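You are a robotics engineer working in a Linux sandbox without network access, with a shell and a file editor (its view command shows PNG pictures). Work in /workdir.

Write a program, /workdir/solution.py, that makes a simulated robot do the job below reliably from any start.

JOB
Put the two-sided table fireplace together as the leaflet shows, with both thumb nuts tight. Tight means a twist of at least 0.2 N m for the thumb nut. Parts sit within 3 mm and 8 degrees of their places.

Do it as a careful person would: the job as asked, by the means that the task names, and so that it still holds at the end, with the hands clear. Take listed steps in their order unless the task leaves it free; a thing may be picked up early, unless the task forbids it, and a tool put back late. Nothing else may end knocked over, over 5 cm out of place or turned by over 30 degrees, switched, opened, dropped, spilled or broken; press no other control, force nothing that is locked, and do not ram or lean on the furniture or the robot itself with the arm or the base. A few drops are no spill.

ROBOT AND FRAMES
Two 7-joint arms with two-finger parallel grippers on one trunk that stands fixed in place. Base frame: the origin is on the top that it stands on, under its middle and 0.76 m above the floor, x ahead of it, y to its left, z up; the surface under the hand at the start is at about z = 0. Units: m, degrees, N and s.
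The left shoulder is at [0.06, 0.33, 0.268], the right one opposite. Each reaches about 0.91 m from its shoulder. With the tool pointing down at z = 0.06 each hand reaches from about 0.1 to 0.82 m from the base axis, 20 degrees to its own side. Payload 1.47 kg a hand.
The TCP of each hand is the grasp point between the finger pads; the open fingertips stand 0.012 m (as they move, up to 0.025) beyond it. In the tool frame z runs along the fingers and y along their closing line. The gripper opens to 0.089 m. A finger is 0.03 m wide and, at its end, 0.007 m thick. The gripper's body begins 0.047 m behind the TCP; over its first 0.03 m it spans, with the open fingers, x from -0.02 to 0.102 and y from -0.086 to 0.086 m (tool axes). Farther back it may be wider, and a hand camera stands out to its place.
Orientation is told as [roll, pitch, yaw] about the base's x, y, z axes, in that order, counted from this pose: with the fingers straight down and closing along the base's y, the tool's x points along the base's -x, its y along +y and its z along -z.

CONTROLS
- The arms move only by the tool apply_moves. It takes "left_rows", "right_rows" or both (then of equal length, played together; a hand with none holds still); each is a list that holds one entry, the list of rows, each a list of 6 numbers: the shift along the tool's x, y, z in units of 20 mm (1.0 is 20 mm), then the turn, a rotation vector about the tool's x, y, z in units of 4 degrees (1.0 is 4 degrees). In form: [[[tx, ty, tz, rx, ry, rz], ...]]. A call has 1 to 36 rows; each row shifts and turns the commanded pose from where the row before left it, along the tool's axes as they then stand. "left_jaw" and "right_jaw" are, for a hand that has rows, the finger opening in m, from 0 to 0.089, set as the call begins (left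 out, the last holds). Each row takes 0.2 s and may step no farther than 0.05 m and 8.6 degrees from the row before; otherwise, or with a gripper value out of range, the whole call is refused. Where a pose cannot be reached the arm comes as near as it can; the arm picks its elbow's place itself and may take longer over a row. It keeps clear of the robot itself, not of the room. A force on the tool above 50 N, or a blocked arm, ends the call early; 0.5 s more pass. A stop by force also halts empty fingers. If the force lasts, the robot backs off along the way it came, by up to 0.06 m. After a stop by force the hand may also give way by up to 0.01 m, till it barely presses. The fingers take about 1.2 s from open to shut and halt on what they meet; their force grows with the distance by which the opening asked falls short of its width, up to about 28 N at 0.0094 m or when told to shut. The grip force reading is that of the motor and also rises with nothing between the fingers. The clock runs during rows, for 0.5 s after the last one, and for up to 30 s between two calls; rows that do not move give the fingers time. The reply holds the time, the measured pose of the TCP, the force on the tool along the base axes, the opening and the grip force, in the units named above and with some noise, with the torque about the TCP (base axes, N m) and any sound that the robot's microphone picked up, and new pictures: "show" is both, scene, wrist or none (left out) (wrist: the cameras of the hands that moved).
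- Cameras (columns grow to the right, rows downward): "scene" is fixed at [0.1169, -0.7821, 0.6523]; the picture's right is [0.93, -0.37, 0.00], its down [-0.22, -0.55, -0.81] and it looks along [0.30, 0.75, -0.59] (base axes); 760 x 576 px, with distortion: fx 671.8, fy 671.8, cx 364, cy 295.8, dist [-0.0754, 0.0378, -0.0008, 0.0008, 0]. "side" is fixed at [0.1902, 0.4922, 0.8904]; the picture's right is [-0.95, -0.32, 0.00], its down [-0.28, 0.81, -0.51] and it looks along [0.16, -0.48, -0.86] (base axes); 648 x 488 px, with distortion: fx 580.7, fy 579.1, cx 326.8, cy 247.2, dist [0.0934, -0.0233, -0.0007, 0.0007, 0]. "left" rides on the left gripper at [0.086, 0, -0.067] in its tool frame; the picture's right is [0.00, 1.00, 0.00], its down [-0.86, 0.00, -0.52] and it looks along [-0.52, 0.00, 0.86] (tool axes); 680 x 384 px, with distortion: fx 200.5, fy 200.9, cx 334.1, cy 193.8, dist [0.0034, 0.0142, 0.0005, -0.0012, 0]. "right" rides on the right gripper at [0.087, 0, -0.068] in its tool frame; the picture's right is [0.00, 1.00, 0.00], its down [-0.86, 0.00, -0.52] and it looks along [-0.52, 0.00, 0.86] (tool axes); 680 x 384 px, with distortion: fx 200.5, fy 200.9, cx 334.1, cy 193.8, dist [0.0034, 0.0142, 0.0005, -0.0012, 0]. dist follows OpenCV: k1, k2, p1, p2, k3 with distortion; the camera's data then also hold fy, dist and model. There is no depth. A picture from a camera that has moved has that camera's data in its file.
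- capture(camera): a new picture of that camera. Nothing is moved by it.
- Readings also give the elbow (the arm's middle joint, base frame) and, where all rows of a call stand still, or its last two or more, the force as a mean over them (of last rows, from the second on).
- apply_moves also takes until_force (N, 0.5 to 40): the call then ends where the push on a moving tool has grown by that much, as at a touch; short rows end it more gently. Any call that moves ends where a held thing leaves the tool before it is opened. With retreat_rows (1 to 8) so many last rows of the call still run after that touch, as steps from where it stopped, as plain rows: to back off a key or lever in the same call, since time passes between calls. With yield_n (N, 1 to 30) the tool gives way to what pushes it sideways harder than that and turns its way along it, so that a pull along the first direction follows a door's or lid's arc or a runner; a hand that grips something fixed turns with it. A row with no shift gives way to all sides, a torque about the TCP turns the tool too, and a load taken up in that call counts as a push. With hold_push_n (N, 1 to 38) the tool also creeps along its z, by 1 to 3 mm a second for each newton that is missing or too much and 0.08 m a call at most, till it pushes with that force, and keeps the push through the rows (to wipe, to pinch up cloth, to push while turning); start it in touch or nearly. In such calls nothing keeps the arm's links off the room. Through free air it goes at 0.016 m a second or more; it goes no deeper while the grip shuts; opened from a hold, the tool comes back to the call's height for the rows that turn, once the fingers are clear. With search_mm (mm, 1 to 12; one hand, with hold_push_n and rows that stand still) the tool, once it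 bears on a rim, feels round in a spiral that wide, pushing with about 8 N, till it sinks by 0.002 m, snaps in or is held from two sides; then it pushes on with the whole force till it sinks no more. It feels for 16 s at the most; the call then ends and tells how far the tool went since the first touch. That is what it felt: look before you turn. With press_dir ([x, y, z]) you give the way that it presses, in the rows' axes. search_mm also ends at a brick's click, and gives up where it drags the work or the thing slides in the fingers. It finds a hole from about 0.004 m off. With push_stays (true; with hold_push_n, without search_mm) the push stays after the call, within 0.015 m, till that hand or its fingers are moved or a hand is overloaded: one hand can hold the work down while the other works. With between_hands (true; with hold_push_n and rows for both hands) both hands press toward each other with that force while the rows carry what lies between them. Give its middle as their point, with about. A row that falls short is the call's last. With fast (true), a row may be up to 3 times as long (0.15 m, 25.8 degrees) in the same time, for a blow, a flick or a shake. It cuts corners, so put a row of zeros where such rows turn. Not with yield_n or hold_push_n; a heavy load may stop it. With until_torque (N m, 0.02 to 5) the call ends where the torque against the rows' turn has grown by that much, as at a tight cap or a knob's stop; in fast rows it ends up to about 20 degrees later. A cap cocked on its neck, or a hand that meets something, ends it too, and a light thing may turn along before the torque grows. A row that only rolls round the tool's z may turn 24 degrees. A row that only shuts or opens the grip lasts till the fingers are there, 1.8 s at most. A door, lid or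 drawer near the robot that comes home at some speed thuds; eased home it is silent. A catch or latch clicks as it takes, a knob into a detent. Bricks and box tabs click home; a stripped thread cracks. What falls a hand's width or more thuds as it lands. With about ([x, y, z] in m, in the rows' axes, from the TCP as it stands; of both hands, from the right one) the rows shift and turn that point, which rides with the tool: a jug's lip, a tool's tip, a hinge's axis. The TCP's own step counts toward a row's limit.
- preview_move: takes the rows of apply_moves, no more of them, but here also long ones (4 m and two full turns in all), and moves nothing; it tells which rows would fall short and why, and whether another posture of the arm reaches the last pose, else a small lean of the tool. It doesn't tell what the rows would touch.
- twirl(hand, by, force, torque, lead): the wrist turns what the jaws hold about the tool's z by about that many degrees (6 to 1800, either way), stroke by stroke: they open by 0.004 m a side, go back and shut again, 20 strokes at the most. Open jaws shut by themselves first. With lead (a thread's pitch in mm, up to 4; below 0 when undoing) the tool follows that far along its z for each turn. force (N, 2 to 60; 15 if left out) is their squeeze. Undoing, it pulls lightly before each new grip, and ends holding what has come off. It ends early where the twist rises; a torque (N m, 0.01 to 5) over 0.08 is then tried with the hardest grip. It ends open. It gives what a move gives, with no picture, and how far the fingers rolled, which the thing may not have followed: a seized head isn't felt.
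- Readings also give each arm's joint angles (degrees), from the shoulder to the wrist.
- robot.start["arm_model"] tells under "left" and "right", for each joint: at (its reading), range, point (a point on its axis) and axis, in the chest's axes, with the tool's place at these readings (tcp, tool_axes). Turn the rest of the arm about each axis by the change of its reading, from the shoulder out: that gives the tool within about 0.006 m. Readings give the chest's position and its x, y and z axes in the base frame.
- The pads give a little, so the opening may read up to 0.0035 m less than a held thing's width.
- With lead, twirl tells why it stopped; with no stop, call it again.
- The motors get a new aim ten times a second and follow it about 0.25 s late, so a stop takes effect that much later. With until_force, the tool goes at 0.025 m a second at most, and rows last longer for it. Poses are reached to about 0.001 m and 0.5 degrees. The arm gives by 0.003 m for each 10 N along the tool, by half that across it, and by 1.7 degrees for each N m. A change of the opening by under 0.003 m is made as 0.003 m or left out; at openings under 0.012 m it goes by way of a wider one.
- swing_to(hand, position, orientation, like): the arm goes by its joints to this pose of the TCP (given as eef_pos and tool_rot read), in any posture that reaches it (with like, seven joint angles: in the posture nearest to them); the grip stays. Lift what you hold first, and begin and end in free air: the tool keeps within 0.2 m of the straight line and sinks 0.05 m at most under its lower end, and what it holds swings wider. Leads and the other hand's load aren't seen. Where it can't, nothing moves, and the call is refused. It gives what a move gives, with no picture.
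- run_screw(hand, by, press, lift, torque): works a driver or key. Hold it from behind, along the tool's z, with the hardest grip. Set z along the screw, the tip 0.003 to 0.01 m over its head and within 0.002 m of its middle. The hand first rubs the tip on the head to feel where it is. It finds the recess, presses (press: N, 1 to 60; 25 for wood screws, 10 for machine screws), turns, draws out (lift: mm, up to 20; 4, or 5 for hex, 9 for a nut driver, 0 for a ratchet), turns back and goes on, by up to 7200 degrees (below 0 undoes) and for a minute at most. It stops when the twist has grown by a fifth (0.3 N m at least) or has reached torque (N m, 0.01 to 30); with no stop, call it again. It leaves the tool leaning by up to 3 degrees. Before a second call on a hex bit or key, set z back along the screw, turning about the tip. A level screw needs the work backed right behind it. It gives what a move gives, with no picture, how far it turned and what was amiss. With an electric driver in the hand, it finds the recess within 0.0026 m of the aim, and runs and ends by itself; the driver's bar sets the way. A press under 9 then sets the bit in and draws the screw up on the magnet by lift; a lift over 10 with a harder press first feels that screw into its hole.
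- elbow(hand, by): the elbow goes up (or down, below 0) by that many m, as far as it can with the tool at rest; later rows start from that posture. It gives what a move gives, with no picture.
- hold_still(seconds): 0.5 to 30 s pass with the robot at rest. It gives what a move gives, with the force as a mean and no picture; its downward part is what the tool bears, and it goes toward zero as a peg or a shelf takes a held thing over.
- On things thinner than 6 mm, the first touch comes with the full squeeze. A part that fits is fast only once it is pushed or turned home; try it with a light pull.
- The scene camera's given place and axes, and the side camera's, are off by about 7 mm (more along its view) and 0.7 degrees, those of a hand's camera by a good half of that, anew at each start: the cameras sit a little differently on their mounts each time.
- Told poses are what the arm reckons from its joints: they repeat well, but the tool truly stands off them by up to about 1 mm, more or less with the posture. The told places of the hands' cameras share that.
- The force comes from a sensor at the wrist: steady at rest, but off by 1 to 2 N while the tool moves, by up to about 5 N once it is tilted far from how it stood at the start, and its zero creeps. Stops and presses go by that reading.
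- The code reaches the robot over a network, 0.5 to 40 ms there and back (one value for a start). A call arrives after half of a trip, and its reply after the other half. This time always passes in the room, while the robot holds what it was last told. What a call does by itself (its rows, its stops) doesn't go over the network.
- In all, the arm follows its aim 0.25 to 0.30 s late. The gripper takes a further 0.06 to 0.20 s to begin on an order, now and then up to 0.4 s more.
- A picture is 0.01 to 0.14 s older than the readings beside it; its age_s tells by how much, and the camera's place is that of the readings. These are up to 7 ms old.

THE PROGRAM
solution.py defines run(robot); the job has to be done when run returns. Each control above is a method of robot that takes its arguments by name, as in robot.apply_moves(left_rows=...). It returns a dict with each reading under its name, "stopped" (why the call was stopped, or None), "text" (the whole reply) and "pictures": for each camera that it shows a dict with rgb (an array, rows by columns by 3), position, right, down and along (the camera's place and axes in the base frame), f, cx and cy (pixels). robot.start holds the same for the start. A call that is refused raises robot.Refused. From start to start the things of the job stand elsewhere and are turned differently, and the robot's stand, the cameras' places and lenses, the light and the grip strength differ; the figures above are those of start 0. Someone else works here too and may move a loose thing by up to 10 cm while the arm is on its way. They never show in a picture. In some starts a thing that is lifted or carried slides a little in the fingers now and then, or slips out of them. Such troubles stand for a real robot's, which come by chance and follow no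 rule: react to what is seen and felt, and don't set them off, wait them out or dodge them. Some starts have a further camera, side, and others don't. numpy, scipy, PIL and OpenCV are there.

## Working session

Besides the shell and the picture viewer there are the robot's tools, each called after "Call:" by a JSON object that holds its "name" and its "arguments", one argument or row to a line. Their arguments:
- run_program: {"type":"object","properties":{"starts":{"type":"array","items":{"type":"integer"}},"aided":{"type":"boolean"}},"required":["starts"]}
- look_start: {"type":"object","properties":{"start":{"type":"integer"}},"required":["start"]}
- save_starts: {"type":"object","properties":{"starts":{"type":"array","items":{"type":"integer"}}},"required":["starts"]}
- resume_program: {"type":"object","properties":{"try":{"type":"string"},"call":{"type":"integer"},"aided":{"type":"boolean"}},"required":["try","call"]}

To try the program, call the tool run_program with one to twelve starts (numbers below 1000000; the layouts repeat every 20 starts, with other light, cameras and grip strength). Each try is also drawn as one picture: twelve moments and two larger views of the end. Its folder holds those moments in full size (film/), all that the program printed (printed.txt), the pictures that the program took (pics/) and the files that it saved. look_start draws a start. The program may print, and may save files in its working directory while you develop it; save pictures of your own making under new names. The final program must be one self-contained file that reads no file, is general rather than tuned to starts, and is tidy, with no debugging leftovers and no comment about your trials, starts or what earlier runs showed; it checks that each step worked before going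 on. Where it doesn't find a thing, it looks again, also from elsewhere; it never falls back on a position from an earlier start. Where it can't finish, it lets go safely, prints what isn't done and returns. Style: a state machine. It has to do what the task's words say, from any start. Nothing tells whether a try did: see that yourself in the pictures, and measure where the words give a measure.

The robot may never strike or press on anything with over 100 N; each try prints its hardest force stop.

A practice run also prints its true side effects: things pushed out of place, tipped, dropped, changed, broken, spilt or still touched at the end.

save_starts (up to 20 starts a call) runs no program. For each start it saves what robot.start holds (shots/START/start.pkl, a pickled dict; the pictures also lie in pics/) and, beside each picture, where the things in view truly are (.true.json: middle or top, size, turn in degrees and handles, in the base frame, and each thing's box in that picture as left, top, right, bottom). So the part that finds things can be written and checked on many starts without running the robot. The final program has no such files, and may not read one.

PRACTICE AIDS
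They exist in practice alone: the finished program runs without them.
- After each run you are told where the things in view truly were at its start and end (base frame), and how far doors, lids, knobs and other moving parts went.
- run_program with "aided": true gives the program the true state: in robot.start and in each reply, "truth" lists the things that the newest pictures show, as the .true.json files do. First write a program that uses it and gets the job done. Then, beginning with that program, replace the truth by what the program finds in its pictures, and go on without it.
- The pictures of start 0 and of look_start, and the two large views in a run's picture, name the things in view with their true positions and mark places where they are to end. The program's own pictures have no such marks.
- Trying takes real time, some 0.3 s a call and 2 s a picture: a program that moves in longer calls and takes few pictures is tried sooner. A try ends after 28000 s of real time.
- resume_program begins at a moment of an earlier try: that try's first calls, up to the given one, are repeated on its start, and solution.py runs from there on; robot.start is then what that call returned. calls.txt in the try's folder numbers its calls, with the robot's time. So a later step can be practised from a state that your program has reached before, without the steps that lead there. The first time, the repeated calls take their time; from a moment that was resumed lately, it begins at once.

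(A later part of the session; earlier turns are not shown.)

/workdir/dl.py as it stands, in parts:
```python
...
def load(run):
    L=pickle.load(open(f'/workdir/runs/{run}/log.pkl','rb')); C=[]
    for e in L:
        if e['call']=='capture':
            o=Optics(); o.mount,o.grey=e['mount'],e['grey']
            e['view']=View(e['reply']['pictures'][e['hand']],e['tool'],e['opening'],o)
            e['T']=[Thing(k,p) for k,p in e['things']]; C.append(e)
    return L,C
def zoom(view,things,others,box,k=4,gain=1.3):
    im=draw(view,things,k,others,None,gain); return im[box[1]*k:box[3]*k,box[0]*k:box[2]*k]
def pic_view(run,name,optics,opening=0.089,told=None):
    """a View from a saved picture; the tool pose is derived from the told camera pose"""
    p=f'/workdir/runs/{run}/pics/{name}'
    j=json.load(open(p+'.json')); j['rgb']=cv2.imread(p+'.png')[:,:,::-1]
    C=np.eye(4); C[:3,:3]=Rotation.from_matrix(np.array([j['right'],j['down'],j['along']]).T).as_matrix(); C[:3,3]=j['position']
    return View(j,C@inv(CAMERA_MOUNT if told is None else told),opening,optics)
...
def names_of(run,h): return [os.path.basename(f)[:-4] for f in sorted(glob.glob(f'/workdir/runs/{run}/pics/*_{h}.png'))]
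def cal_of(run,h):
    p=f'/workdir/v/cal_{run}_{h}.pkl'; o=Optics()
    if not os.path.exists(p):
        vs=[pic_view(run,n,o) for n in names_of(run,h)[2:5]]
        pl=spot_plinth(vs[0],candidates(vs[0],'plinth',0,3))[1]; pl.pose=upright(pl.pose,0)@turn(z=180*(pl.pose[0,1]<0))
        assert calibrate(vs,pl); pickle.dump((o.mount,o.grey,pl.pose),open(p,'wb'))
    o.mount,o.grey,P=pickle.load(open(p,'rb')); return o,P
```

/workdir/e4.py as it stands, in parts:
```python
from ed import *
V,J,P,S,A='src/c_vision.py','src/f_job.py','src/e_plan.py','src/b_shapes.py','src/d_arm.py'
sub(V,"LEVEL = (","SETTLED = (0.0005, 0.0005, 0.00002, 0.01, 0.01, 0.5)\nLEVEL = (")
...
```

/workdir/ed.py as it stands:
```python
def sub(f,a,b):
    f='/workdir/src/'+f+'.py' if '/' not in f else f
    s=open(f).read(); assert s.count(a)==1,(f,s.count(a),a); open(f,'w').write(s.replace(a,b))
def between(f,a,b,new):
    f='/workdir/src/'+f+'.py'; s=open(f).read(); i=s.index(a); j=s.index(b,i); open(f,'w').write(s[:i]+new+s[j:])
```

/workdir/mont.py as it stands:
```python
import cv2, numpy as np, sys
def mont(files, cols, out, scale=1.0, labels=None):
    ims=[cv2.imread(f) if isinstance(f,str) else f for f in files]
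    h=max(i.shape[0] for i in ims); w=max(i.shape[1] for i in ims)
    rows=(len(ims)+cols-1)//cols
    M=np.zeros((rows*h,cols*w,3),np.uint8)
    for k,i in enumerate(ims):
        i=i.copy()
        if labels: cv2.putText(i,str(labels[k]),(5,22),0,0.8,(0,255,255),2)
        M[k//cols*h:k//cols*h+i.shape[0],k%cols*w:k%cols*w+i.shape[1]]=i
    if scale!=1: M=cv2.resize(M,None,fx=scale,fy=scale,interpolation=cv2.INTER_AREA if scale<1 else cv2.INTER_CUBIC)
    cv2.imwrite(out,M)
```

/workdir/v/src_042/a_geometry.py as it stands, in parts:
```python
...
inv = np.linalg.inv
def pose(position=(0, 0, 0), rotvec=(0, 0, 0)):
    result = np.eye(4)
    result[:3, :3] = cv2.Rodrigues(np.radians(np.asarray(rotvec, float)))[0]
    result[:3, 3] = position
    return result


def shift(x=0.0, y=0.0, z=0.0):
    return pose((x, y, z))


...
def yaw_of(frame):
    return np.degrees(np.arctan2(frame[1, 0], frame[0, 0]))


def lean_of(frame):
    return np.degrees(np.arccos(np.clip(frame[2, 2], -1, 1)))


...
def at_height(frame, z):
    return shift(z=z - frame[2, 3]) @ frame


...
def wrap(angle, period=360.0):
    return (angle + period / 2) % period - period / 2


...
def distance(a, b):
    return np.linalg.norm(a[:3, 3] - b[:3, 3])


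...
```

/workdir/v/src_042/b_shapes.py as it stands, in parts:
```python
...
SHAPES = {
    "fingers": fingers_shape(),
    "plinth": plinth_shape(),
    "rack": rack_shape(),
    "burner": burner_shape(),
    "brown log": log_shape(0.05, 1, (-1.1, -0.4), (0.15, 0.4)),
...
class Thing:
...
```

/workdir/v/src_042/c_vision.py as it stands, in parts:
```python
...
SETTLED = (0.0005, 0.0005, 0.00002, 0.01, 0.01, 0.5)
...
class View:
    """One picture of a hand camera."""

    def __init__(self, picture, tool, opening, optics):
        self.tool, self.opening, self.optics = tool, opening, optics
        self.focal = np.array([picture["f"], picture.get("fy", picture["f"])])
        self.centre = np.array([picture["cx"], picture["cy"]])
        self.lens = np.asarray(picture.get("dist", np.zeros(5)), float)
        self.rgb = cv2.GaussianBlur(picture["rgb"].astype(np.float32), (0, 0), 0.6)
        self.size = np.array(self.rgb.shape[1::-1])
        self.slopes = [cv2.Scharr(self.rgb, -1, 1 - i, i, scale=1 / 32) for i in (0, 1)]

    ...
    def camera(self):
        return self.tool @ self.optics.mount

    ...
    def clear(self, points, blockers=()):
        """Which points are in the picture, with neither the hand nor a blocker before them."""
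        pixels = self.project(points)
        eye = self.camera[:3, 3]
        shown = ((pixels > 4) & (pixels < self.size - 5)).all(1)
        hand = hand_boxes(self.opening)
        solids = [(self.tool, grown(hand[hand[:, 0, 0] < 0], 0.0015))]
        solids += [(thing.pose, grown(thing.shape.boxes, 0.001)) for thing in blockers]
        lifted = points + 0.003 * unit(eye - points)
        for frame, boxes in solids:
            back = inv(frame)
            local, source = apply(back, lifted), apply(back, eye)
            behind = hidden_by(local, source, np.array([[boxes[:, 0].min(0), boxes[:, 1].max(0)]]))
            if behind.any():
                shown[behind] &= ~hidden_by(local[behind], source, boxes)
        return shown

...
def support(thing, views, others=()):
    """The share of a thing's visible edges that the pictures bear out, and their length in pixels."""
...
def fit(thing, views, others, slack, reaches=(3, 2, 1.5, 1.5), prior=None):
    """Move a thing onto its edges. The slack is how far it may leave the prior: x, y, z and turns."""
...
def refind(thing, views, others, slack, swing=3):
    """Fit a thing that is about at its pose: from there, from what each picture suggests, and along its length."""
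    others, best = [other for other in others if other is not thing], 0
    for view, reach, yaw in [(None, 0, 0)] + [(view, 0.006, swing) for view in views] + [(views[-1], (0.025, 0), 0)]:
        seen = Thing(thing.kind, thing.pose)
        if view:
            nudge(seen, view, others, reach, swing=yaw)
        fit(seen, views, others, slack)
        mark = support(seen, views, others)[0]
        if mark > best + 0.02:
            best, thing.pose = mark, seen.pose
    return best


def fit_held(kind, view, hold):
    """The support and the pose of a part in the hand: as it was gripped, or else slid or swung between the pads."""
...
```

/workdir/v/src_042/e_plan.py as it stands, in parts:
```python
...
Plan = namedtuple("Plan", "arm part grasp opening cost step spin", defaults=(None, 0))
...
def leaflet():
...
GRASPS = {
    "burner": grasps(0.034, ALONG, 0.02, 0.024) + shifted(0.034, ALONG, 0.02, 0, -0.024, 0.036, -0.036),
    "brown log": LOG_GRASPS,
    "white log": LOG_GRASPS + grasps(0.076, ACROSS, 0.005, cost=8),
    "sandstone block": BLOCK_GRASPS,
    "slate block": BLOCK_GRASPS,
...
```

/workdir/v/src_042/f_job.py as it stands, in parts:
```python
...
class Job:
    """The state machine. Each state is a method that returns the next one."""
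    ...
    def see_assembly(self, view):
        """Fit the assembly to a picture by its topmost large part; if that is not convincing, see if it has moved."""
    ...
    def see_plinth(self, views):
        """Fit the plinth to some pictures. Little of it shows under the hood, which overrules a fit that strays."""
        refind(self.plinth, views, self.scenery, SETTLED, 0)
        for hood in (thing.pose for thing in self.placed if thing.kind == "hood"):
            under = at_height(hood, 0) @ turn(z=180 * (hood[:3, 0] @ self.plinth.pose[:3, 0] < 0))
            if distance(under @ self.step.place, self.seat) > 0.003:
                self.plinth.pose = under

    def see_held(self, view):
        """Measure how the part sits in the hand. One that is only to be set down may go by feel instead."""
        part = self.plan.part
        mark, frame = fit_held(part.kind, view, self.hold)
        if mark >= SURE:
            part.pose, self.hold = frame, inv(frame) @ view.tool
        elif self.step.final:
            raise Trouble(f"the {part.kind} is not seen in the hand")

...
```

View /workdir/v/a.png

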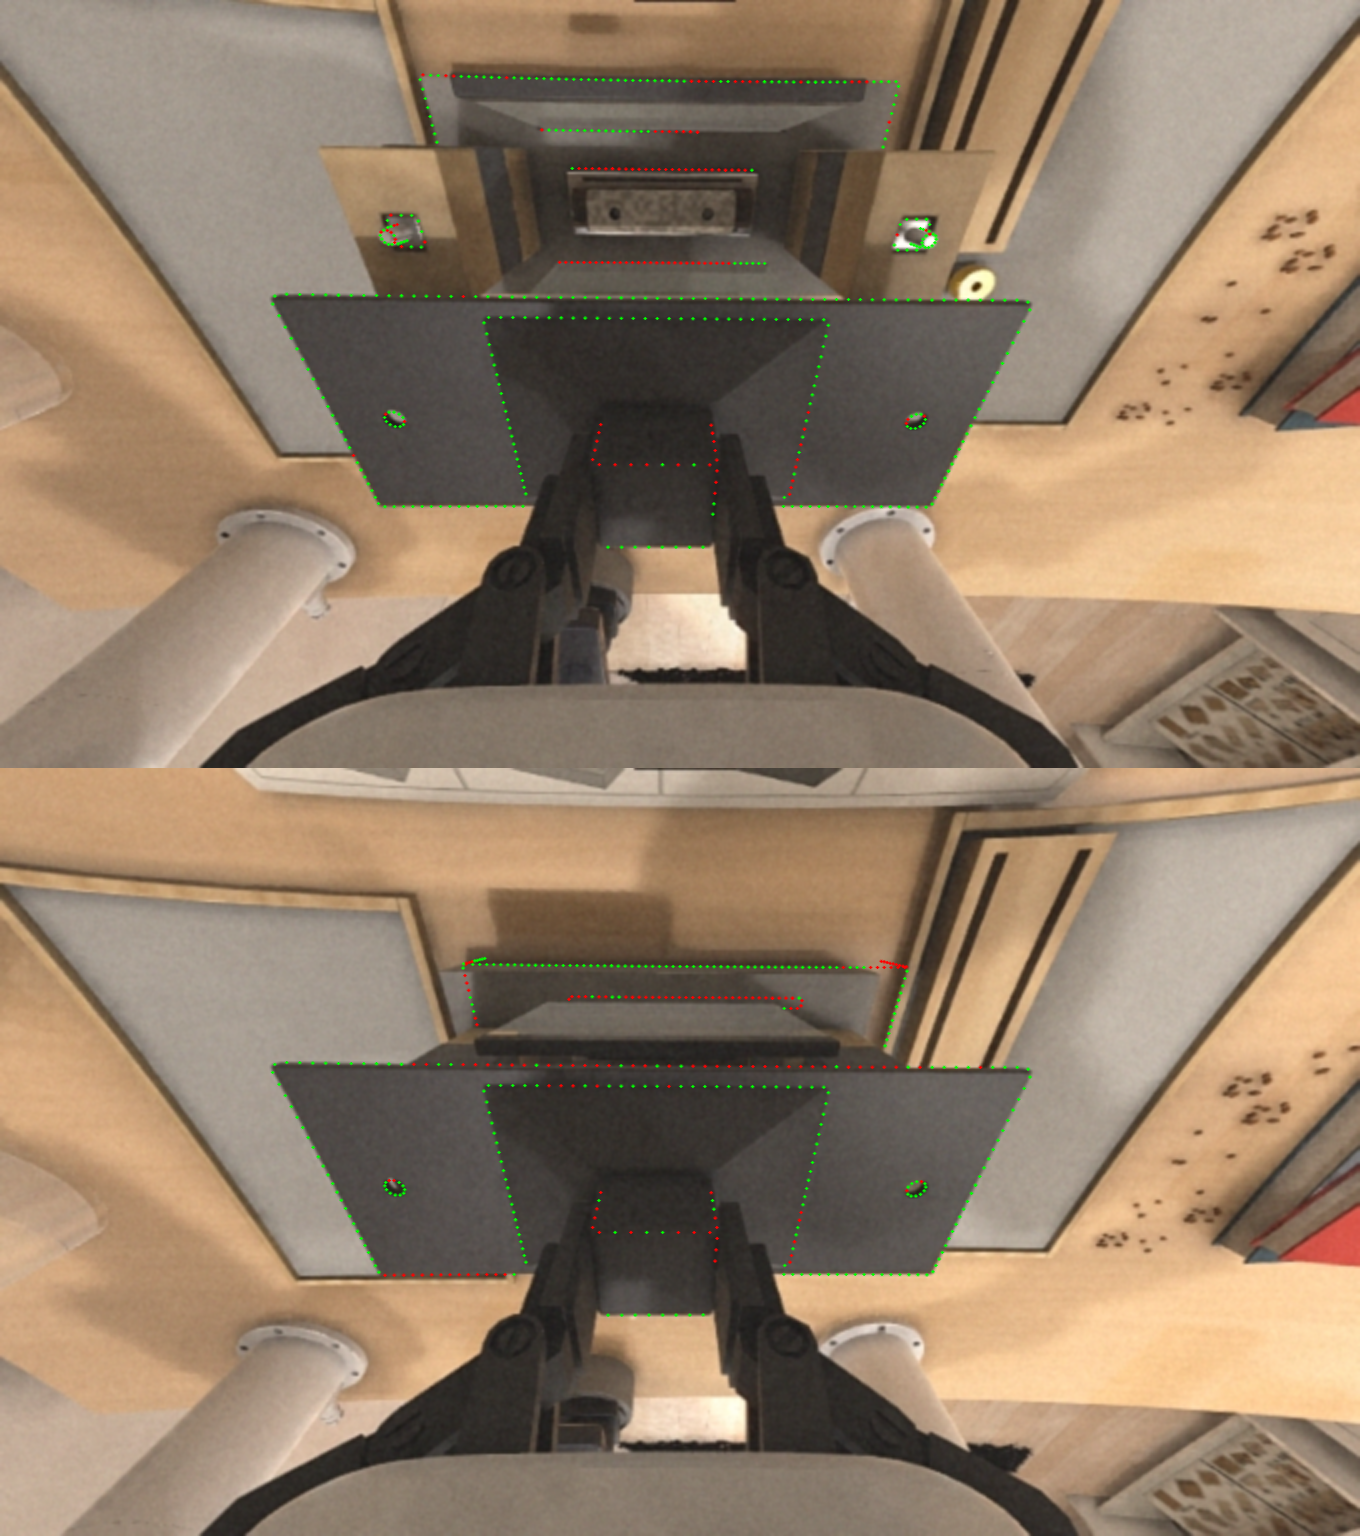

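```bash
cd /workdir && python - <<'E'
from ed import *
sub('c_vision','''    """One picture of a hand camera."""
''','''    """One picture of a hand camera, with what the hand held at that time."""
''')
sub('c_vision',"self.tool, self.opening, self.optics = tool, opening, optics","self.tool, self.opening, self.optics, self.held = tool, opening, optics, []")
sub('c_vision',"for thing in blockers]","for thing in (*blockers, *self.held)]")
sub('f_job',"""        refind(self.plinth, views, self.scenery, SETTLED, 0)
""","""        refind(self.plinth, views, [thing for thing in self.scenery if thing is not self.plan.part], SETTLED, 0)
""")
sub('f_job',"part.pose, self.hold = frame, inv(frame) @ view.tool","part.pose, self.hold, view.held = frame, inv(frame) @ view.tool, [Thing(part.kind, frame)]")
E
cat > t77.py <<'E'
# replay all align pairs of runs
from dl import *
S=leaflet()
def pairs(run):
    p=f'v/pairs_{run}.pkl'
    if os.path.exists(p): return pickle.load(open(p,'rb'))
    ns=sorted([n for n in names_of(run,'left')+names_of(run,'right') if not n.startswith('000')],key=lambda n:int(n.split('_')[0])); out=[]; cur=0
    calls=[l.split()[3] for l in open(f'runs/{run}/calls.txt')]; caps=[i for i,c in enumerate(calls) if c=='capture']
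    for a,b,i,k in zip(ns,ns[1:],caps,caps[1:]):
        h=a.split('_')[1]
        if h not in b or k-i>5 or 'swing_to' not in calls[i-3:i]: continue
        o,P=cal_of(run,h); A,B=(pic_view(run,n,o).tool for n in (a,b))
        if not .012<distance(at_height(A,0),at_height(B,0))<.075: continue
        best=(1,)
        for st in range(cur,min(cur+2,14)):
            for gi,g in enumerate(GRASPS[S[st].kind]):
                d=inv(P@S[st].place@shift(z=S[st].entry+.01))@B@inv(g.hold); per=SHAPES[S[st].kind].period
                e=np.linalg.norm(d[:3,3])+.001*lean_of(d)+(.001*abs(wrap(yaw_of(d),per)) if per else 0)+.001*(st==cur)
                best=min(best,(e,st,gi))
        if best[0]<.012:
            _,cur,gi=best; g=GRASPS[S[cur].kind][gi]; hold=g.hold; H=[]
            for n in (a,b):
                v=pic_view(run,n,o,g.width); mk,f=fit_held(S[cur].kind,v,hold); hold=inv(f)@v.tool; H.append(f)
            out.append((h,cur,a,b,g.width,H,mk))
    pickle.dump(out,open(p,'wb')); return out
if __name__=='__main__':
  for run in sys.argv[1:]:
    for h,st,a,b,w,H,mk in pairs(run):
        o,P=cal_of(run,h); vs=[pic_view(run,n,o,w) for n in (a,b)]; out=[]
        for v,f in zip(vs,H): v.held=[Thing(S[st].kind,f)]
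        for d in ((0,0),(.0045,.0025),(-.010,-.002)):
            j=Job.__new__(Job); j.plinth=Thing('plinth',P@shift(*d)); j.steps=S; j.placed=[Thing(s.kind,j.plinth.pose@s.place) for s in S[:st]]
            part=Thing(S[st].kind,H[0]); j.loose=[part]; j.plan=Plan(None,part,None,0,0,S[st],0)
            try: j.see_assembly(vs[0])
            except Trouble: out.append('   trouble  '); continue
            j.see_plinth(vs[:1]); x=(inv(P)@j.plinth.pose)[0,3]*1000
            part.pose=H[1]; j.see_plinth(vs); e=(inv(P@S[st].place)@j.seat)[:2,3]*1000
            out.append('%5.1f >%5.1f %4.1f %.2f%s'%(x,*e,support(j.plinth,vs,j.placed)[0],'*' if np.hypot(*e)>1.8 else ' '))
        print(run[-2:],a.ljust(9),S[st].kind[:6].ljust(6),'%.2f'%mk,' | '.join(out),flush=True)
E
export OMP_NUM_THREADS=1 OPENBLAS_NUM_THREADS=1
timeout 570 python t77.py 042_start45 042_start46 042_start48 041_start39 039_start35 > v/t77a.txt 2>&1 &
timeout 570 python t77.py 041_start41 041_start42 041_start43 041_start44 039_start36 > v/t77b.txt 2>&1; wait; cat v/t77a.txt v/t77b.txt
```

```text
45 066_left  burner 0.85   0.2 > -0.2  0.2 0.82  |   0.2 > -0.2  0.2 0.82  |   0.2 > -0.2  0.2 0.82 
45 108_left  brown  0.76   0.4 >  0.4  0.2 0.86  |   0.5 >  0.4  0.2 0.86  |   0.4 >  0.4  0.2 0.86 
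45 145_right white  0.86  -0.6 > -0.7 -0.1 0.88  |  -0.6 > -0.7 -0.1 0.88  |  -0.7 > -0.8 -0.1 0.88 
45 180_left  sandst 0.86  -0.3 >  0.2  0.3 0.77  |  -0.3 >  0.2  0.3 0.77  |  -0.3 >  0.2  0.3 0.77 
45 213_left  sandst 0.87   0.5 > -0.1 -0.5 0.81  |   0.6 > -0.1 -0.5 0.80  |   0.5 > -0.1 -0.5 0.81 
45 250_left  slate  0.79  -0.3 >  0.1  0.2 0.74  |  -0.3 >  0.1  0.2 0.74  |  -0.3 >  0.1  0.2 0.74 
45 283_left  slate  0.84  -0.0 > -0.0 -0.0 0.76  |  -0.0 > -0.0 -0.0 0.76  |   0.0 > -0.0 -0.0 0.76 
45 324_left  sandst 0.81   0.0 >  0.0 -0.0 0.73  |   0.0 >  0.0 -0.0 0.73  |   0.0 >  0.0 -0.0 0.73 
45 357_left  sandst 0.88  -0.1 >  0.0  0.1 0.78  |  -0.1 >  0.0  0.1 0.78  |  -0.1 >  0.0  0.1 0.79 
45 390_right glass  0.84  -0.0 >  0.1  0.1 0.77  |  -0.0 >  0.1  0.1 0.77  |  -0.0 >  0.1  0.1 0.77 
45 439_right glass  0.77  -0.5 > -0.9 -0.0 0.66  |  -1.0 > -0.9 -0.0 0.65  |  -0.8 > -0.9 -0.0 0.65 
45 476_right hood   0.62   0.4 >  0.5  0.4 0.51  |   0.4 >  0.5  0.5 0.52  |   0.6 >  0.7  1.3 0.44 
45 522_right hood   0.64   0.8 >  0.8  0.5 0.57  |   0.7 >  0.8  0.6 0.57  |   0.8 >  0.8  0.6 0.54 
45 551_right thumb  0.81  -0.2 > -0.7 -1.0 0.76  |  -0.4 > -0.7 -1.0 0.76  |  -0.2 > -0.7 -1.0 0.76 
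45 592_right thumb  0.86  -0.7 > -0.4 -0.3 0.70  |  -0.7 > -0.4 -0.3 0.70  |  -0.7 > -0.4 -0.3 0.70 
46 067_left  burner 0.76   0.2 >  0.1 -0.2 0.75  |   4.5 >  0.1 -0.2 0.75  |   0.2 >  0.1 -0.2 0.75 
46 104_left  brown  0.69   0.4 >  0.2 -0.1 0.81  |   0.4 >  0.2 -0.1 0.84  |   0.4 >  0.2 -0.1 0.84 
46 139_right white  0.83  -0.1 > -0.5  0.0 0.86  |  -0.1 > -0.5  0.0 0.86  |  -0.1 > -0.5  0.0 0.86 
46 173_left  sandst 0.83   0.3 >  0.6 -0.3 0.75  |   0.3 >  0.6 -0.3 0.75  |   0.3 >  0.6 -0.3 0.75 
46 207_left  sandst 0.85   1.0 > -0.1 -1.0 0.72  |   1.0 > -0.1 -1.0 0.72  |   1.0 > -0.1 -1.0 0.72 
46 240_left  slate  0.70   0.2 >  0.6 -0.2 0.73  |   0.2 >  0.6 -0.2 0.73  |   0.2 >  0.6 -0.2 0.73 
46 274_right slate  0.68  -0.2 >  0.8  0.2 0.76  |  -0.2 >  0.8  0.2 0.76  |  -0.2 >  0.8  0.2 0.76 
46 308_left  sandst 0.82   0.3 >  0.8 -0.2 0.74  |   0.1 >  0.8 -0.2 0.74  |   0.3 >  0.8 -0.2 0.74 
46 362_left  sandst 0.79   0.1 > -0.1 -0.0 0.74  |   0.2 > -0.1 -0.0 0.74  |   0.2 > -0.1 -0.0 0.74 
46 395_right glass  0.89   0.0 > -0.7 -0.0 0.82  |   4.4 > -0.7 -0.0 0.79  |  -0.0 > -0.7 -0.0 0.82 
46 435_right glass  0.77  -0.2 > -1.4 -0.4 0.67  |  -0.2 > -1.4 -0.4 0.67  |  -0.2 > -1.4 -0.4 0.67 
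46 486_right hood   0.62  -0.1 >  0.0  0.3 0.48  |  -0.1 >  0.0  0.3 0.46  |    trouble  
46 515_right thumb  0.75   0.3 > -0.5 -0.5 0.73  |   0.4 > -0.3 -0.4 0.72  |   0.4 > -0.3 -0.4 0.72 
46 556_right thumb  0.79   0.1 >  0.3 -1.2 0.59  |   0.1 >  0.3 -1.3 0.59  |   0.2 >  0.4 -1.2 0.59 
48 064_left  burner 0.79   0.3 >  0.4 -0.3 0.76  |   4.5 >  0.4 -0.3 0.77  |   0.3 >  0.4 -0.3 0.76 
48 127_left  brown  0.74   0.0 >  0.2 -0.3 0.84  |   0.0 >  0.2 -0.3 0.84  |   0.0 >  0.2 -0.3 0.84 
48 162_right white  0.90  -0.7 > -0.6 -0.0 0.90  |  -0.9 > -0.4 -0.0 0.90  |  -0.6 > -0.6 -0.0 0.90 
48 196_left  sandst 0.86  -0.3 >  0.2  0.2 0.81  |  -0.3 >  0.2  0.2 0.81  |  -0.3 >  0.2  0.2 0.81 
48 228_left  sandst 0.87   0.7 >  0.1 -0.8 0.77  |   0.7 >  0.1 -0.8 0.77  |   0.7 >  0.1 -0.8 0.77 
48 260_left  slate  0.81   0.2 >  0.3 -0.3 0.78  |   0.2 >  0.3 -0.3 0.78  |   0.2 >  0.3 -0.3 0.78 
48 298_left  slate  0.81   0.5 >  0.2 -0.5 0.75  |   0.5 >  0.2 -0.5 0.76  |   0.5 >  0.2 -0.5 0.75 
48 333_left  sandst 0.87   0.2 >  0.3 -0.3 0.78  |   0.2 >  0.3 -0.3 0.78  |   0.2 >  0.3 -0.3 0.78 
48 364_left  sandst 0.81   0.3 >  0.2 -0.4 0.82  |   0.3 >  0.2 -0.4 0.82  |   0.8 >  0.2 -0.6 0.82 
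48 397_right glass  0.87  -0.0 > -0.6 -0.1 0.78  |   3.7 > -0.6 -0.1 0.77  |  -0.0 > -0.6 -0.1 0.78 
48 450_right glass  0.56   0.2 > -0.0 -0.5 0.64  |   0.1 > -0.1 -0.5 0.65  |   0.3 >  0.0 -0.5 0.64 
48 499_right hood   0.64   0.2 >  0.1  0.3 0.56  |   0.2 >  0.1  0.3 0.55  |   0.2 >  0.1  0.3 0.56 
48 528_right thumb  0.83  -1.1 > -0.9 -0.6 0.79  |  -1.0 > -0.9 -0.7 0.79  |  -1.1 > -0.9 -0.7 0.79 
48 569_right thumb  0.80  -0.3 > -0.3  0.1 0.79  |  -0.3 > -0.3  0.1 0.79  |  -0.3 > -0.3  0.1 0.79 
39 064_left  burner 0.83   0.2 >  0.5 -0.1 0.83  |   4.5 >  0.5 -0.1 0.84  |  -9.7 >  0.5 -0.1 0.84 
39 133_left  brown  0.68   0.5 >  0.5 -0.1 0.85  |   0.5 >  0.4 -0.1 0.87  |   0.5 >  0.4 -0.1 0.87 
39 167_right white  0.80  -0.8 > -0.2  0.1 0.85  |  -0.8 > -0.2  0.1 0.85  |  -0.9 > -0.2  0.1 0.85 
39 201_left  sandst 0.88  -0.5 >  0.9  0.9 0.71  |  -0.6 >  0.9  1.0 0.71  |  -0.5 >  0.9  0.9 0.71 
39 237_left  sandst 0.80  -0.3 > -0.0  0.3 0.78  |  -0.3 > -0.0  0.3 0.78  |  -0.3 > -0.1  0.3 0.78 
39 274_left  slate  0.79  -0.1 >  0.5  0.2 0.78  |  -0.1 >  0.5  0.2 0.78  |  -0.1 >  0.5  0.2 0.78 
39 308_right slate  0.72  -0.3 >  0.5  0.2 0.79  |  -0.3 >  0.5  0.2 0.79  |  -0.3 >  0.5  0.2 0.79 
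39 342_left  sandst 0.84  -0.3 >  0.5  0.3 0.81  |  -0.3 >  0.6  0.3 0.81  |  -0.4 >  0.5  0.3 0.81 
39 409_right sandst 0.76  -0.3 >  0.6  0.3 0.79  |  -0.1 >  0.6  0.1 0.80  |  -0.3 >  0.6  0.3 0.81 
39 441_right glass  0.73   0.4 > -0.4  0.1 0.79  |   4.5 > -0.6  0.1 0.75  |   0.4 > -0.4  0.1 0.79 
39 485_right glass  0.74  -0.2 >  0.0 -0.5 0.66  |  -1.2 > -0.7 -0.4 0.65  |  -0.4 >  0.1 -0.5 0.66 
39 530_right hood   0.61   0.0 >  0.2 -0.0 0.45  |   0.0 >  0.2 -0.0 0.50  |   0.1 >  0.3 -0.0 0.46 
39 558_right thumb  0.80  -0.1 > -0.3 -1.1 0.70  |  -0.3 > -0.3 -1.0 0.71  |  -0.3 > -0.3 -1.1 0.71 
39 636_left  thumb  0.82   0.6 >  0.4 -1.1 0.76  |   0.6 >  0.5 -1.1 0.76  |   0.6 >  0.5 -1.1 0.76 
35 065_left  burner 0.84  -0.0 > -0.1 -0.2 0.67  |   4.5 > -0.1 -0.3 0.67  |  -9.4 > -0.2 -0.5 0.65 
35 103_left  brown  0.67  -0.2 > -0.0 -0.0 0.74  |  -0.3 > -0.0 -0.0 0.74  | -13.6 >-13.6  0.1 0.72*
35 137_right white  0.79   0.0 > -0.3 -0.2 0.83  |   0.0 > -0.3 -0.2 0.83  |   0.0 > -0.3 -0.2 0.83 
35 172_left  sandst 0.75  -0.1 >  0.2  0.2 0.71  |  -0.1 >  0.2  0.2 0.72  |  -0.1 >  0.2  0.2 0.71 
35 205_left  sandst 0.83   0.6 > -0.3 -0.6 0.71  |   0.6 > -0.3 -0.6 0.71  |   0.6 > -0.3 -0.6 0.71 
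35 249_left  slate  0.59  -0.1 >  0.5  0.3 0.71  |  -0.1 >  0.5  0.3 0.71  |  -0.1 >  0.5  0.3 0.71 
35 314_right slate  0.73  -0.1 >  1.1  0.1 0.80  |  -0.1 >  1.1  0.1 0.80  |  -0.2 >  1.1  0.1 0.80 
35 351_left  sandst 0.72   0.1 >  0.3 -0.1 0.74  |   0.1 >  0.3 -0.1 0.74  |   0.1 >  0.3 -0.1 0.74 
35 411_left  sandst 0.68  -0.1 > -0.1  0.1 0.72  |  -0.1 > -0.1  0.1 0.72  |  -0.1 > -0.1  0.1 0.72 
35 451_right glass  0.81   0.1 > -0.4  0.0 0.79  |   0.1 > -0.4  0.0 0.77  |   0.1 > -0.4  0.0 0.79 
35 508_right glass  0.74  -0.2 > -0.4 -0.5 0.54  |  -1.7 > -1.3 -0.5 0.57  |  -1.5 > -1.3 -0.6 0.56 
35 569_right hood   0.63   0.2 >  0.7  0.2 0.45  |   0.2 >  0.7  0.2 0.47  |  -0.1 >  0.4  0.2 0.46 
35 601_right thumb  0.82  -0.5 > -0.7 -1.6 0.66  |  -0.5 > -0.7 -1.6 0.66  |  -0.5 > -0.7 -1.6 0.66 
35 667_right thumb  0.87  -0.2 >  0.2 -0.9 0.63  |  -0.2 >  0.2 -0.9 0.63  |  -0.2 >  0.2 -0.9 0.62 
41 082_left  burner 0.79  -0.2 >  0.0 -0.1 0.78  |   4.5 >  0.0 -0.1 0.79  |  -0.8 >  0.0 -0.1 0.78 
41 118_left  brown  0.63   0.3 >  0.1 -0.0 0.81  |   0.3 >  0.1 -0.0 0.81  |   0.3 >  0.1 -0.0 0.81 
41 214_right white  0.84   0.2 > -0.6 -0.1 0.83  |   0.2 > -0.6 -0.1 0.83  |   0.4 > -0.6 -0.1 0.83 
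41 247_left  sandst 0.78   0.4 >  0.9 -0.2 0.66  |   0.4 >  0.9 -0.2 0.66  |   0.4 >  0.9 -0.2 0.66 
41 287_left  sandst 0.81   0.3 >  0.0 -0.1 0.71  |   0.3 >  0.0 -0.1 0.71  |   0.3 >  0.0 -0.1 0.71 
41 319_left  slate  0.73   0.6 >  0.6 -0.5 0.66  |   0.5 >  0.6 -0.5 0.67  |   0.6 >  0.6 -0.5 0.67 
41 350_left  slate  0.73  -0.0 >  0.1  0.0 0.69  |  -0.0 >  0.1  0.0 0.69  |  -0.0 >  0.1  0.0 0.69 
41 383_left  sandst 0.77   0.3 >  0.5 -0.3 0.63  |  -0.2 >  0.5 -0.1 0.62  |   0.3 >  0.5 -0.3 0.63 
41 414_left  sandst 0.83  -0.1 >  0.1  0.0 0.71  |  -0.1 >  0.1  0.0 0.71  |  -0.1 >  0.1  0.0 0.71 
41 447_right glass  0.88  -0.1 >  0.0 -0.3 0.77  |  -0.1 >  0.0 -0.3 0.77  |  -0.1 >  0.0 -0.3 0.77 
41 489_right glass  0.78  -0.4 > -0.5 -0.6 0.61  |  -2.2 > -0.5 -0.6 0.61  |  -2.2 > -0.5 -0.6 0.61 
41 525_right hood   0.63   0.2 >  0.1  0.1 0.48  |   0.1 >  0.1  0.1 0.48  |    trouble  
41 554_right thumb  0.83  -0.0 > -0.6 -1.3 0.70  |  -0.1 > -0.6 -1.3 0.70  |  -0.0 > -0.6 -1.3 0.70 
41 596_right thumb  0.70  -0.5 > -0.6 -1.0 0.64  |  -0.5 > -0.6 -0.9 0.64  |  -0.6 > -0.6 -1.0 0.64 
41 663_left  thumb  0.57   0.0 >  0.5 -1.3 0.65  |   0.0 >  0.5 -1.3 0.65  |   0.0 >  0.5 -1.4 0.65 
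42 064_left  burner 0.84   0.0 > -0.2  0.2 0.73  |   4.5 > -0.2  0.2 0.73  |   0.0 > -0.2  0.2 0.73 
42 103_left  brown  0.74  -0.2 > -0.1 -0.0 0.78  |  -0.2 > -0.1 -0.0 0.78  |  -0.3 > -0.1 -0.0 0.78 
42 196_right white  0.83  -0.5 > -0.7 -0.2 0.88  |  -0.5 > -0.6 -0.2 0.88  |  -0.5 > -0.6 -0.2 0.88 
42 229_left  sandst 0.80  -0.0 > -0.5  0.1 0.75  |  -0.0 > -0.5  0.1 0.74  |  -0.0 > -0.5  0.1 0.75 
42 328_right sandst 0.72   1.0 >  0.7 -1.1 0.75  |   1.1 >  0.7 -1.1 0.76  |   1.1 >  0.7 -1.1 0.75 
42 362_left  slate  0.71  -0.0 > -0.3  0.1 0.77  |  -0.0 > -0.3  0.1 0.76  |  -0.0 > -0.3  0.1 0.77 
42 395_right slate  0.74   0.2 >  0.6 -0.2 0.77  |   0.2 >  0.5 -0.2 0.77  |   0.2 >  0.6 -0.2 0.77 
42 431_left  sandst 0.76   0.0 > -0.2  0.1 0.76  |   0.0 > -0.2  0.1 0.76  |   0.0 > -0.2  0.0 0.76 
42 525_left  sandst 0.75  -0.3 >  0.2  0.3 0.73  |  -0.3 >  0.2  0.3 0.73  |  -0.3 >  0.2  0.3 0.73 
42 558_right glass  0.91  -0.2 > -0.8 -0.1 0.75  |  -0.1 > -0.8 -0.1 0.73  |  -0.2 > -0.8 -0.1 0.75 
42 594_right glass  0.72  -0.6 > -0.5 -0.2 0.62  |  -1.8 > -0.5 -0.3 0.62  |  -2.0 > -0.5 -0.3 0.62 
42 636_right hood   0.64   0.3 >  0.5  0.4 0.51  |   0.4 >  0.5  0.4 0.53  |   0.3 >  0.5  0.4 0.53 
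42 664_right thumb  0.81  -0.6 > -0.8 -0.9 0.76  |  -0.6 > -0.8 -0.9 0.76  |  -0.4 > -0.7 -0.9 0.77 
42 741_left  thumb  0.81  -0.3 > -0.1 -0.2 0.74  |  -0.3 > -0.1 -0.2 0.74  |  -0.3 > -0.1 -0.2 0.75 
43 064_left  burner 0.84   0.1 > -0.1 -0.4 0.73  |   4.5 > -0.2 -0.3 0.74  |  -9.9 > -0.2 -0.4 0.73 
43 101_left  brown  0.74   0.3 >  0.1 -0.2 0.77  |   0.3 >  0.1 -0.2 0.77  |   0.3 >  0.1 -0.2 0.77 
43 151_left  white  0.63   0.3 >  0.1 -0.0 0.80  |   0.3 >  0.1 -0.0 0.80  |   0.3 >  0.1 -0.1 0.80 
43 200_left  white  0.63   0.5 >  0.1 -0.2 0.79  |   0.4 >  0.1 -0.2 0.79  |   0.5 >  0.1 -0.2 0.79 
43 359_right white  0.66  -0.9 > -0.9  0.1 0.84  |  -0.9 > -0.9  0.1 0.84  |  -0.9 > -0.9  0.1 0.84 
43 406_right white  0.67  -0.8 > -0.7  0.1 0.84  |  -0.8 > -0.7  0.1 0.84  |  -0.8 > -0.7  0.1 0.84 
43 514_left  white  0.60   0.4 > -0.0  0.0 0.81  |   0.4 > -0.0  0.0 0.81  |   0.4 > -0.0  0.0 0.81 
43 560_left  white  0.55   0.5 >  0.2  0.2 0.79  |   0.5 >  0.2  0.2 0.79  |   0.5 >  0.2  0.2 0.79 
43 606_left  white  0.59   0.1 >  0.1 -0.1 0.82  |   0.1 >  0.1 -0.1 0.82  |   0.1 >  0.1 -0.1 0.82 
44 066_left  burner 0.85   0.3 > -0.2  0.1 0.78  |   4.5 > -0.2  0.1 0.79  |   0.3 > -0.2  0.1 0.78 
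44 108_left  brown  0.77  -0.1 > -0.1  0.2 0.78  |  -0.2 > -0.1  0.2 0.78  |  -0.4 > -0.1  0.2 0.77 
44 146_right white  0.88  -0.4 > -0.7 -0.2 0.85  |  -0.4 > -0.7 -0.2 0.85  |  -0.4 > -0.7 -0.2 0.85 
44 180_left  sandst 0.79  -1.5 >  0.4  1.7 0.69  |  -1.6 >  0.4  1.7 0.69  |  -1.6 >  0.4  1.7 0.69 
44 229_left  sandst 0.85  -0.9 >  0.0  0.8 0.77  |  -0.9 > -0.0  0.8 0.77  |  -0.9 > -0.0  0.8 0.77 
44 264_left  slate  0.69  -0.7 > -0.0  0.8 0.73  |  -0.7 > -0.0  0.8 0.73  |  -0.7 > -0.0  0.8 0.73 
44 353_right slate  0.69  -0.2 >  0.6  0.3 0.80  |  -0.2 >  0.6  0.3 0.80  |  -0.2 >  0.6  0.3 0.80 
44 386_left  sandst 0.75  -0.5 > -0.1  0.5 0.70  |  -0.5 > -0.1  0.5 0.70  |  -0.5 > -0.1  0.5 0.70 
44 457_right sandst 0.69  -0.3 >  0.7  0.2 0.82  |  -0.2 >  0.7  0.2 0.82  |  -0.3 >  0.7  0.2 0.82 
44 493_right glass  0.88  -0.3 > -0.3  0.0 0.81  |  -0.3 > -0.3  0.0 0.81  |  -0.3 > -0.3  0.0 0.81 
44 549_right glass  0.83  -0.7 > -0.5 -0.1 0.67  |  -1.7 > -0.5 -0.1 0.71  |  -1.7 > -0.5 -0.1 0.71 
44 596_right hood   0.65   0.1 >  0.1  0.3 0.51  |   0.1 >  0.1  0.4 0.52  | -10.3 >  0.1 -2.2 0.32*
44 625_right thumb  0.82   0.2 > -0.2 -1.2 0.66  |   0.3 > -0.2 -1.2 0.66  |   0.2 > -0.2 -1.2 0.66 
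44 688_right thumb  0.81   0.3 >  0.3 -0.7 0.65  |   0.3 >  0.3 -0.7 0.65  |   0.3 >  0.3 -0.7 0.65 
36 064_left  burner 0.79   0.3 > -0.1  0.7 0.55  |   4.5 >  0.1  0.8 0.54  |   0.3 > -0.1  0.7 0.55 
36 105_left  brown  0.80  -0.5 >  0.0 -0.5 0.61  |  -0.6 >  0.0 -0.5 0.61  | -14.3 >-14.4  0.2 0.60*
36 139_right white  0.89  -0.6 > -0.6 -0.1 0.86  |  -0.7 > -0.2 -0.1 0.86  |  -0.7 > -0.2 -0.1 0.86 
36 173_left  sandst 0.84  -0.5 > -0.5  1.3 0.73  |  -1.4 > -0.5  1.5 0.71  |  -0.5 > -0.5  1.3 0.72 
36 212_left  sandst 0.90  -0.5 > -0.1  0.5 0.64  |   0.5 >  0.0 -0.4 0.65  |   0.5 >  0.0 -0.4 0.65 
36 250_left  slate  0.80   0.2 > -0.9 -0.1 0.65  |   0.2 > -0.9 -0.0 0.65  |   0.1 > -0.9 -0.0 0.65 
36 295_left  slate  0.82   0.1 >  0.0  0.1 0.64  |   0.1 >  0.0  0.1 0.64  |   0.1 >  0.0  0.1 0.64 
36 327_left  sandst 0.87  -0.1 > -0.6  1.6 0.67  |  -0.3 > -0.6  1.6 0.67  |  -0.0 > -0.6 -0.0 0.65 
36 363_left  sandst 0.88  -0.5 > -0.0 -1.1 0.69  |  -0.5 > -0.0 -1.1 0.69  |   0.3 > -0.1 -0.4 0.68 
36 407_right glass  0.85   0.4 > -0.6 -0.2 0.74  |   0.4 > -0.6 -0.2 0.74  |   0.5 >  0.3 -0.2 0.73 
36 447_right glass  0.78   0.2 > -1.4 -0.6 0.65  |  -1.3 > -1.5 -0.5 0.64  |   0.2 > -1.4 -0.6 0.64 
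36 492_right hood   0.65   0.1 >  0.0  0.2 0.51  |  -0.1 > -0.2  0.2 0.52  |    trouble  
36 521_right thumb  0.82   0.5 > -0.2 -0.7 0.82  |   0.6 > -0.1 -0.8 0.82  |   0.5 > -0.2 -0.7 0.82 
36 562_right thumb  0.82   0.0 > -0.1 -0.4 0.68  |   0.0 > -0.1 -0.4 0.68  |   0.0 > -0.1  1.1 0.70 
```

```bash
cd /workdir && cat > t78.py <<'E'
from t77 import *
run='039_start36'
h,st,a,b,w,H,mk=pairs(run)[1]
o,P=cal_of(run,h); vs=[pic_view(run,n,o,w) for n in (a,b)]
for v,f in zip(vs,H): v.held=[Thing(S[st].kind,f)]
rows=[]
for d in (0,-.0144):
    pl=Thing('plinth',P@shift(d)); placed=[Thing(s.kind,pl.pose@s.place) for s in S[:st]]; fit(pl,vs,placed,SETTLED)
    print([support(pl,[v],placed) for v in vs],support(placed[0],vs,[pl]))
    rows.append(np.hstack([zoom(v,[pl],placed,(200,0,480,330),2) for v in vs]))
cv2.imwrite('v/a.png',np.vstack(rows))
E
python t78.py
```

```text
[(np.float64(0.7237460813826001), np.float64(871.6219103646496)), (np.float64(0.5335332682525153), np.float64(1218.6837261535215))] (np.float64(0.7827559184996357), np.float64(767.1911765213302))
[(np.float64(0.6797038957206114), np.float64(932.8525341796534)), (np.float64(0.49183484999930605), np.float64(1064.4568376404036))] (np.float64(0.7425187771929136), np.float64(547.4888429126368))
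```

View /workdir/v/a.png

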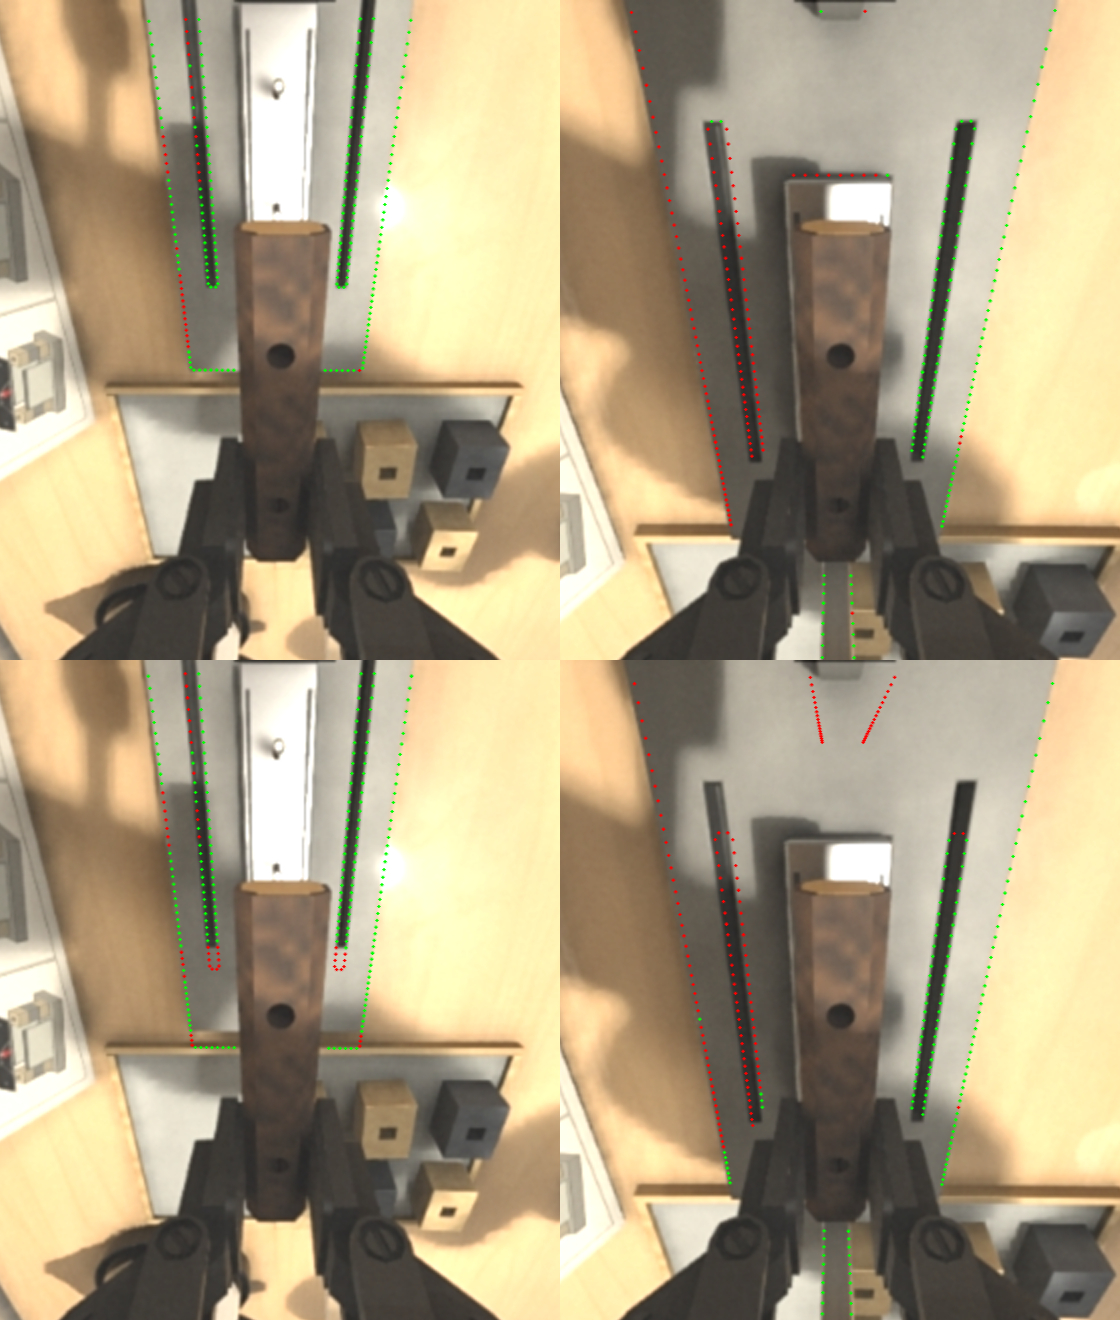

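```bash
cd /workdir && python - <<'E'
from ed import *
sub('c_vision','''    others, best = [other for other in others if other is not thing], 0
''','''    others, start, best = [other for other in others if other is not thing], thing.pose, 0
''')
sub('c_vision','''        mark = support(seen, views, others)[0]
        if mark > best + 0.02:''','''        mark = support(seen, views, others)[0] - 0.002 * distance(seen.pose, start) / slack[0]
        if mark > best + 0.02:''')
E
export OMP_NUM_THREADS=1 OPENBLAS_NUM_THREADS=1
timeout 570 python t77.py 042_start45 042_start46 042_start48 041_start39 039_start35 039_start38 > v/t77a.txt 2>&1 &
timeout 570 python t77.py 041_start41 041_start42 041_start43 041_start44 039_start36 039_start34 > v/t77b.txt 2>&1; wait; cat v/t77a.txt v/t77b.txt | grep -E '\*|trouble'; wc -l v/t77?.txt
```

```text
46 104_left  brown  0.69   0.4 >  0.2 -0.1 0.81  |   0.4 >  0.2 -0.1 0.84  |  -9.1 > -9.0 -0.0 0.74*
46 486_right hood   0.62  -0.1 >  0.0  0.3 0.48  |  -0.1 >  0.0  0.3 0.46  |    trouble  
39 133_left  brown  0.68   0.5 >  0.5 -0.1 0.85  |   0.5 >  0.4 -0.1 0.87  |  -8.4 > -8.4 -0.1 0.82*
35 103_left  brown  0.67  -0.2 > -0.0 -0.0 0.74  |  -0.3 > -0.0 -0.0 0.74  | -13.6 >-13.6  0.1 0.72*
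38 132_left  brown  0.74   0.8 >  1.1 -0.1 0.84  |   0.9 >  1.1 -0.1 0.84  | -11.8 >-11.9 -0.1 0.80*
41 525_right hood   0.63   0.2 >  0.1  0.1 0.48  |   0.1 >  0.1  0.1 0.48  |    trouble  
42 103_left  brown  0.74  -0.2 > -0.1 -0.0 0.78  |  -0.2 > -0.1 -0.0 0.78  |  -9.0 > -8.8 -0.0 0.73*
43 101_left  brown  0.74   0.3 >  0.1 -0.2 0.77  |   0.3 >  0.1 -0.2 0.77  |  -8.8 > -8.8 -0.1 0.69*
43 151_left  white  0.63   0.3 >  0.1 -0.0 0.80  |   0.3 >  0.1 -0.0 0.80  |  -9.2 > -9.2 -0.0 0.71*
43 200_left  white  0.63   0.5 >  0.1 -0.2 0.79  |   0.4 >  0.1 -0.2 0.79  |  -9.6 > -9.6 -0.1 0.70*
43 514_left  white  0.60   0.4 > -0.0  0.0 0.81  |   0.4 > -0.0  0.0 0.81  |  -8.9 > -8.8  0.0 0.73*
43 560_left  white  0.55   0.5 >  0.2  0.2 0.79  |   0.5 >  0.2  0.2 0.79  |  -9.1 > -9.2  0.2 0.72*
43 606_left  white  0.59   0.1 >  0.1 -0.1 0.82  |   0.1 >  0.1 -0.1 0.82  |  -9.5 > -9.4  0.0 0.73*
44 108_left  brown  0.77  -0.1 > -0.1  0.2 0.78  |  -0.2 > -0.1  0.2 0.78  | -13.3 >-13.3  0.2 0.76*
44 596_right hood   0.65   0.1 >  0.1  0.3 0.51  |   0.1 >  0.1  0.4 0.52  | -10.3 >-10.2 -2.2 0.27*
36 363_left  sandst 0.88  -0.5 > -0.1 -1.9 0.70* |  -0.5 > -0.1 -1.9 0.70* |   0.3 > -0.1 -0.4 0.68 
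36 492_right hood   0.65   0.1 >  0.0  0.2 0.51  |  -0.1 > -0.2  0.2 0.52  |    trouble  
34 102_left  brown  0.70   0.2 >  0.2  0.1 0.80  |   0.2 >  0.2  0.1 0.80  | -13.8 >-13.9  0.1 0.76*
   85 v/t77a.txt
   75 v/t77b.txt
  160 total
```

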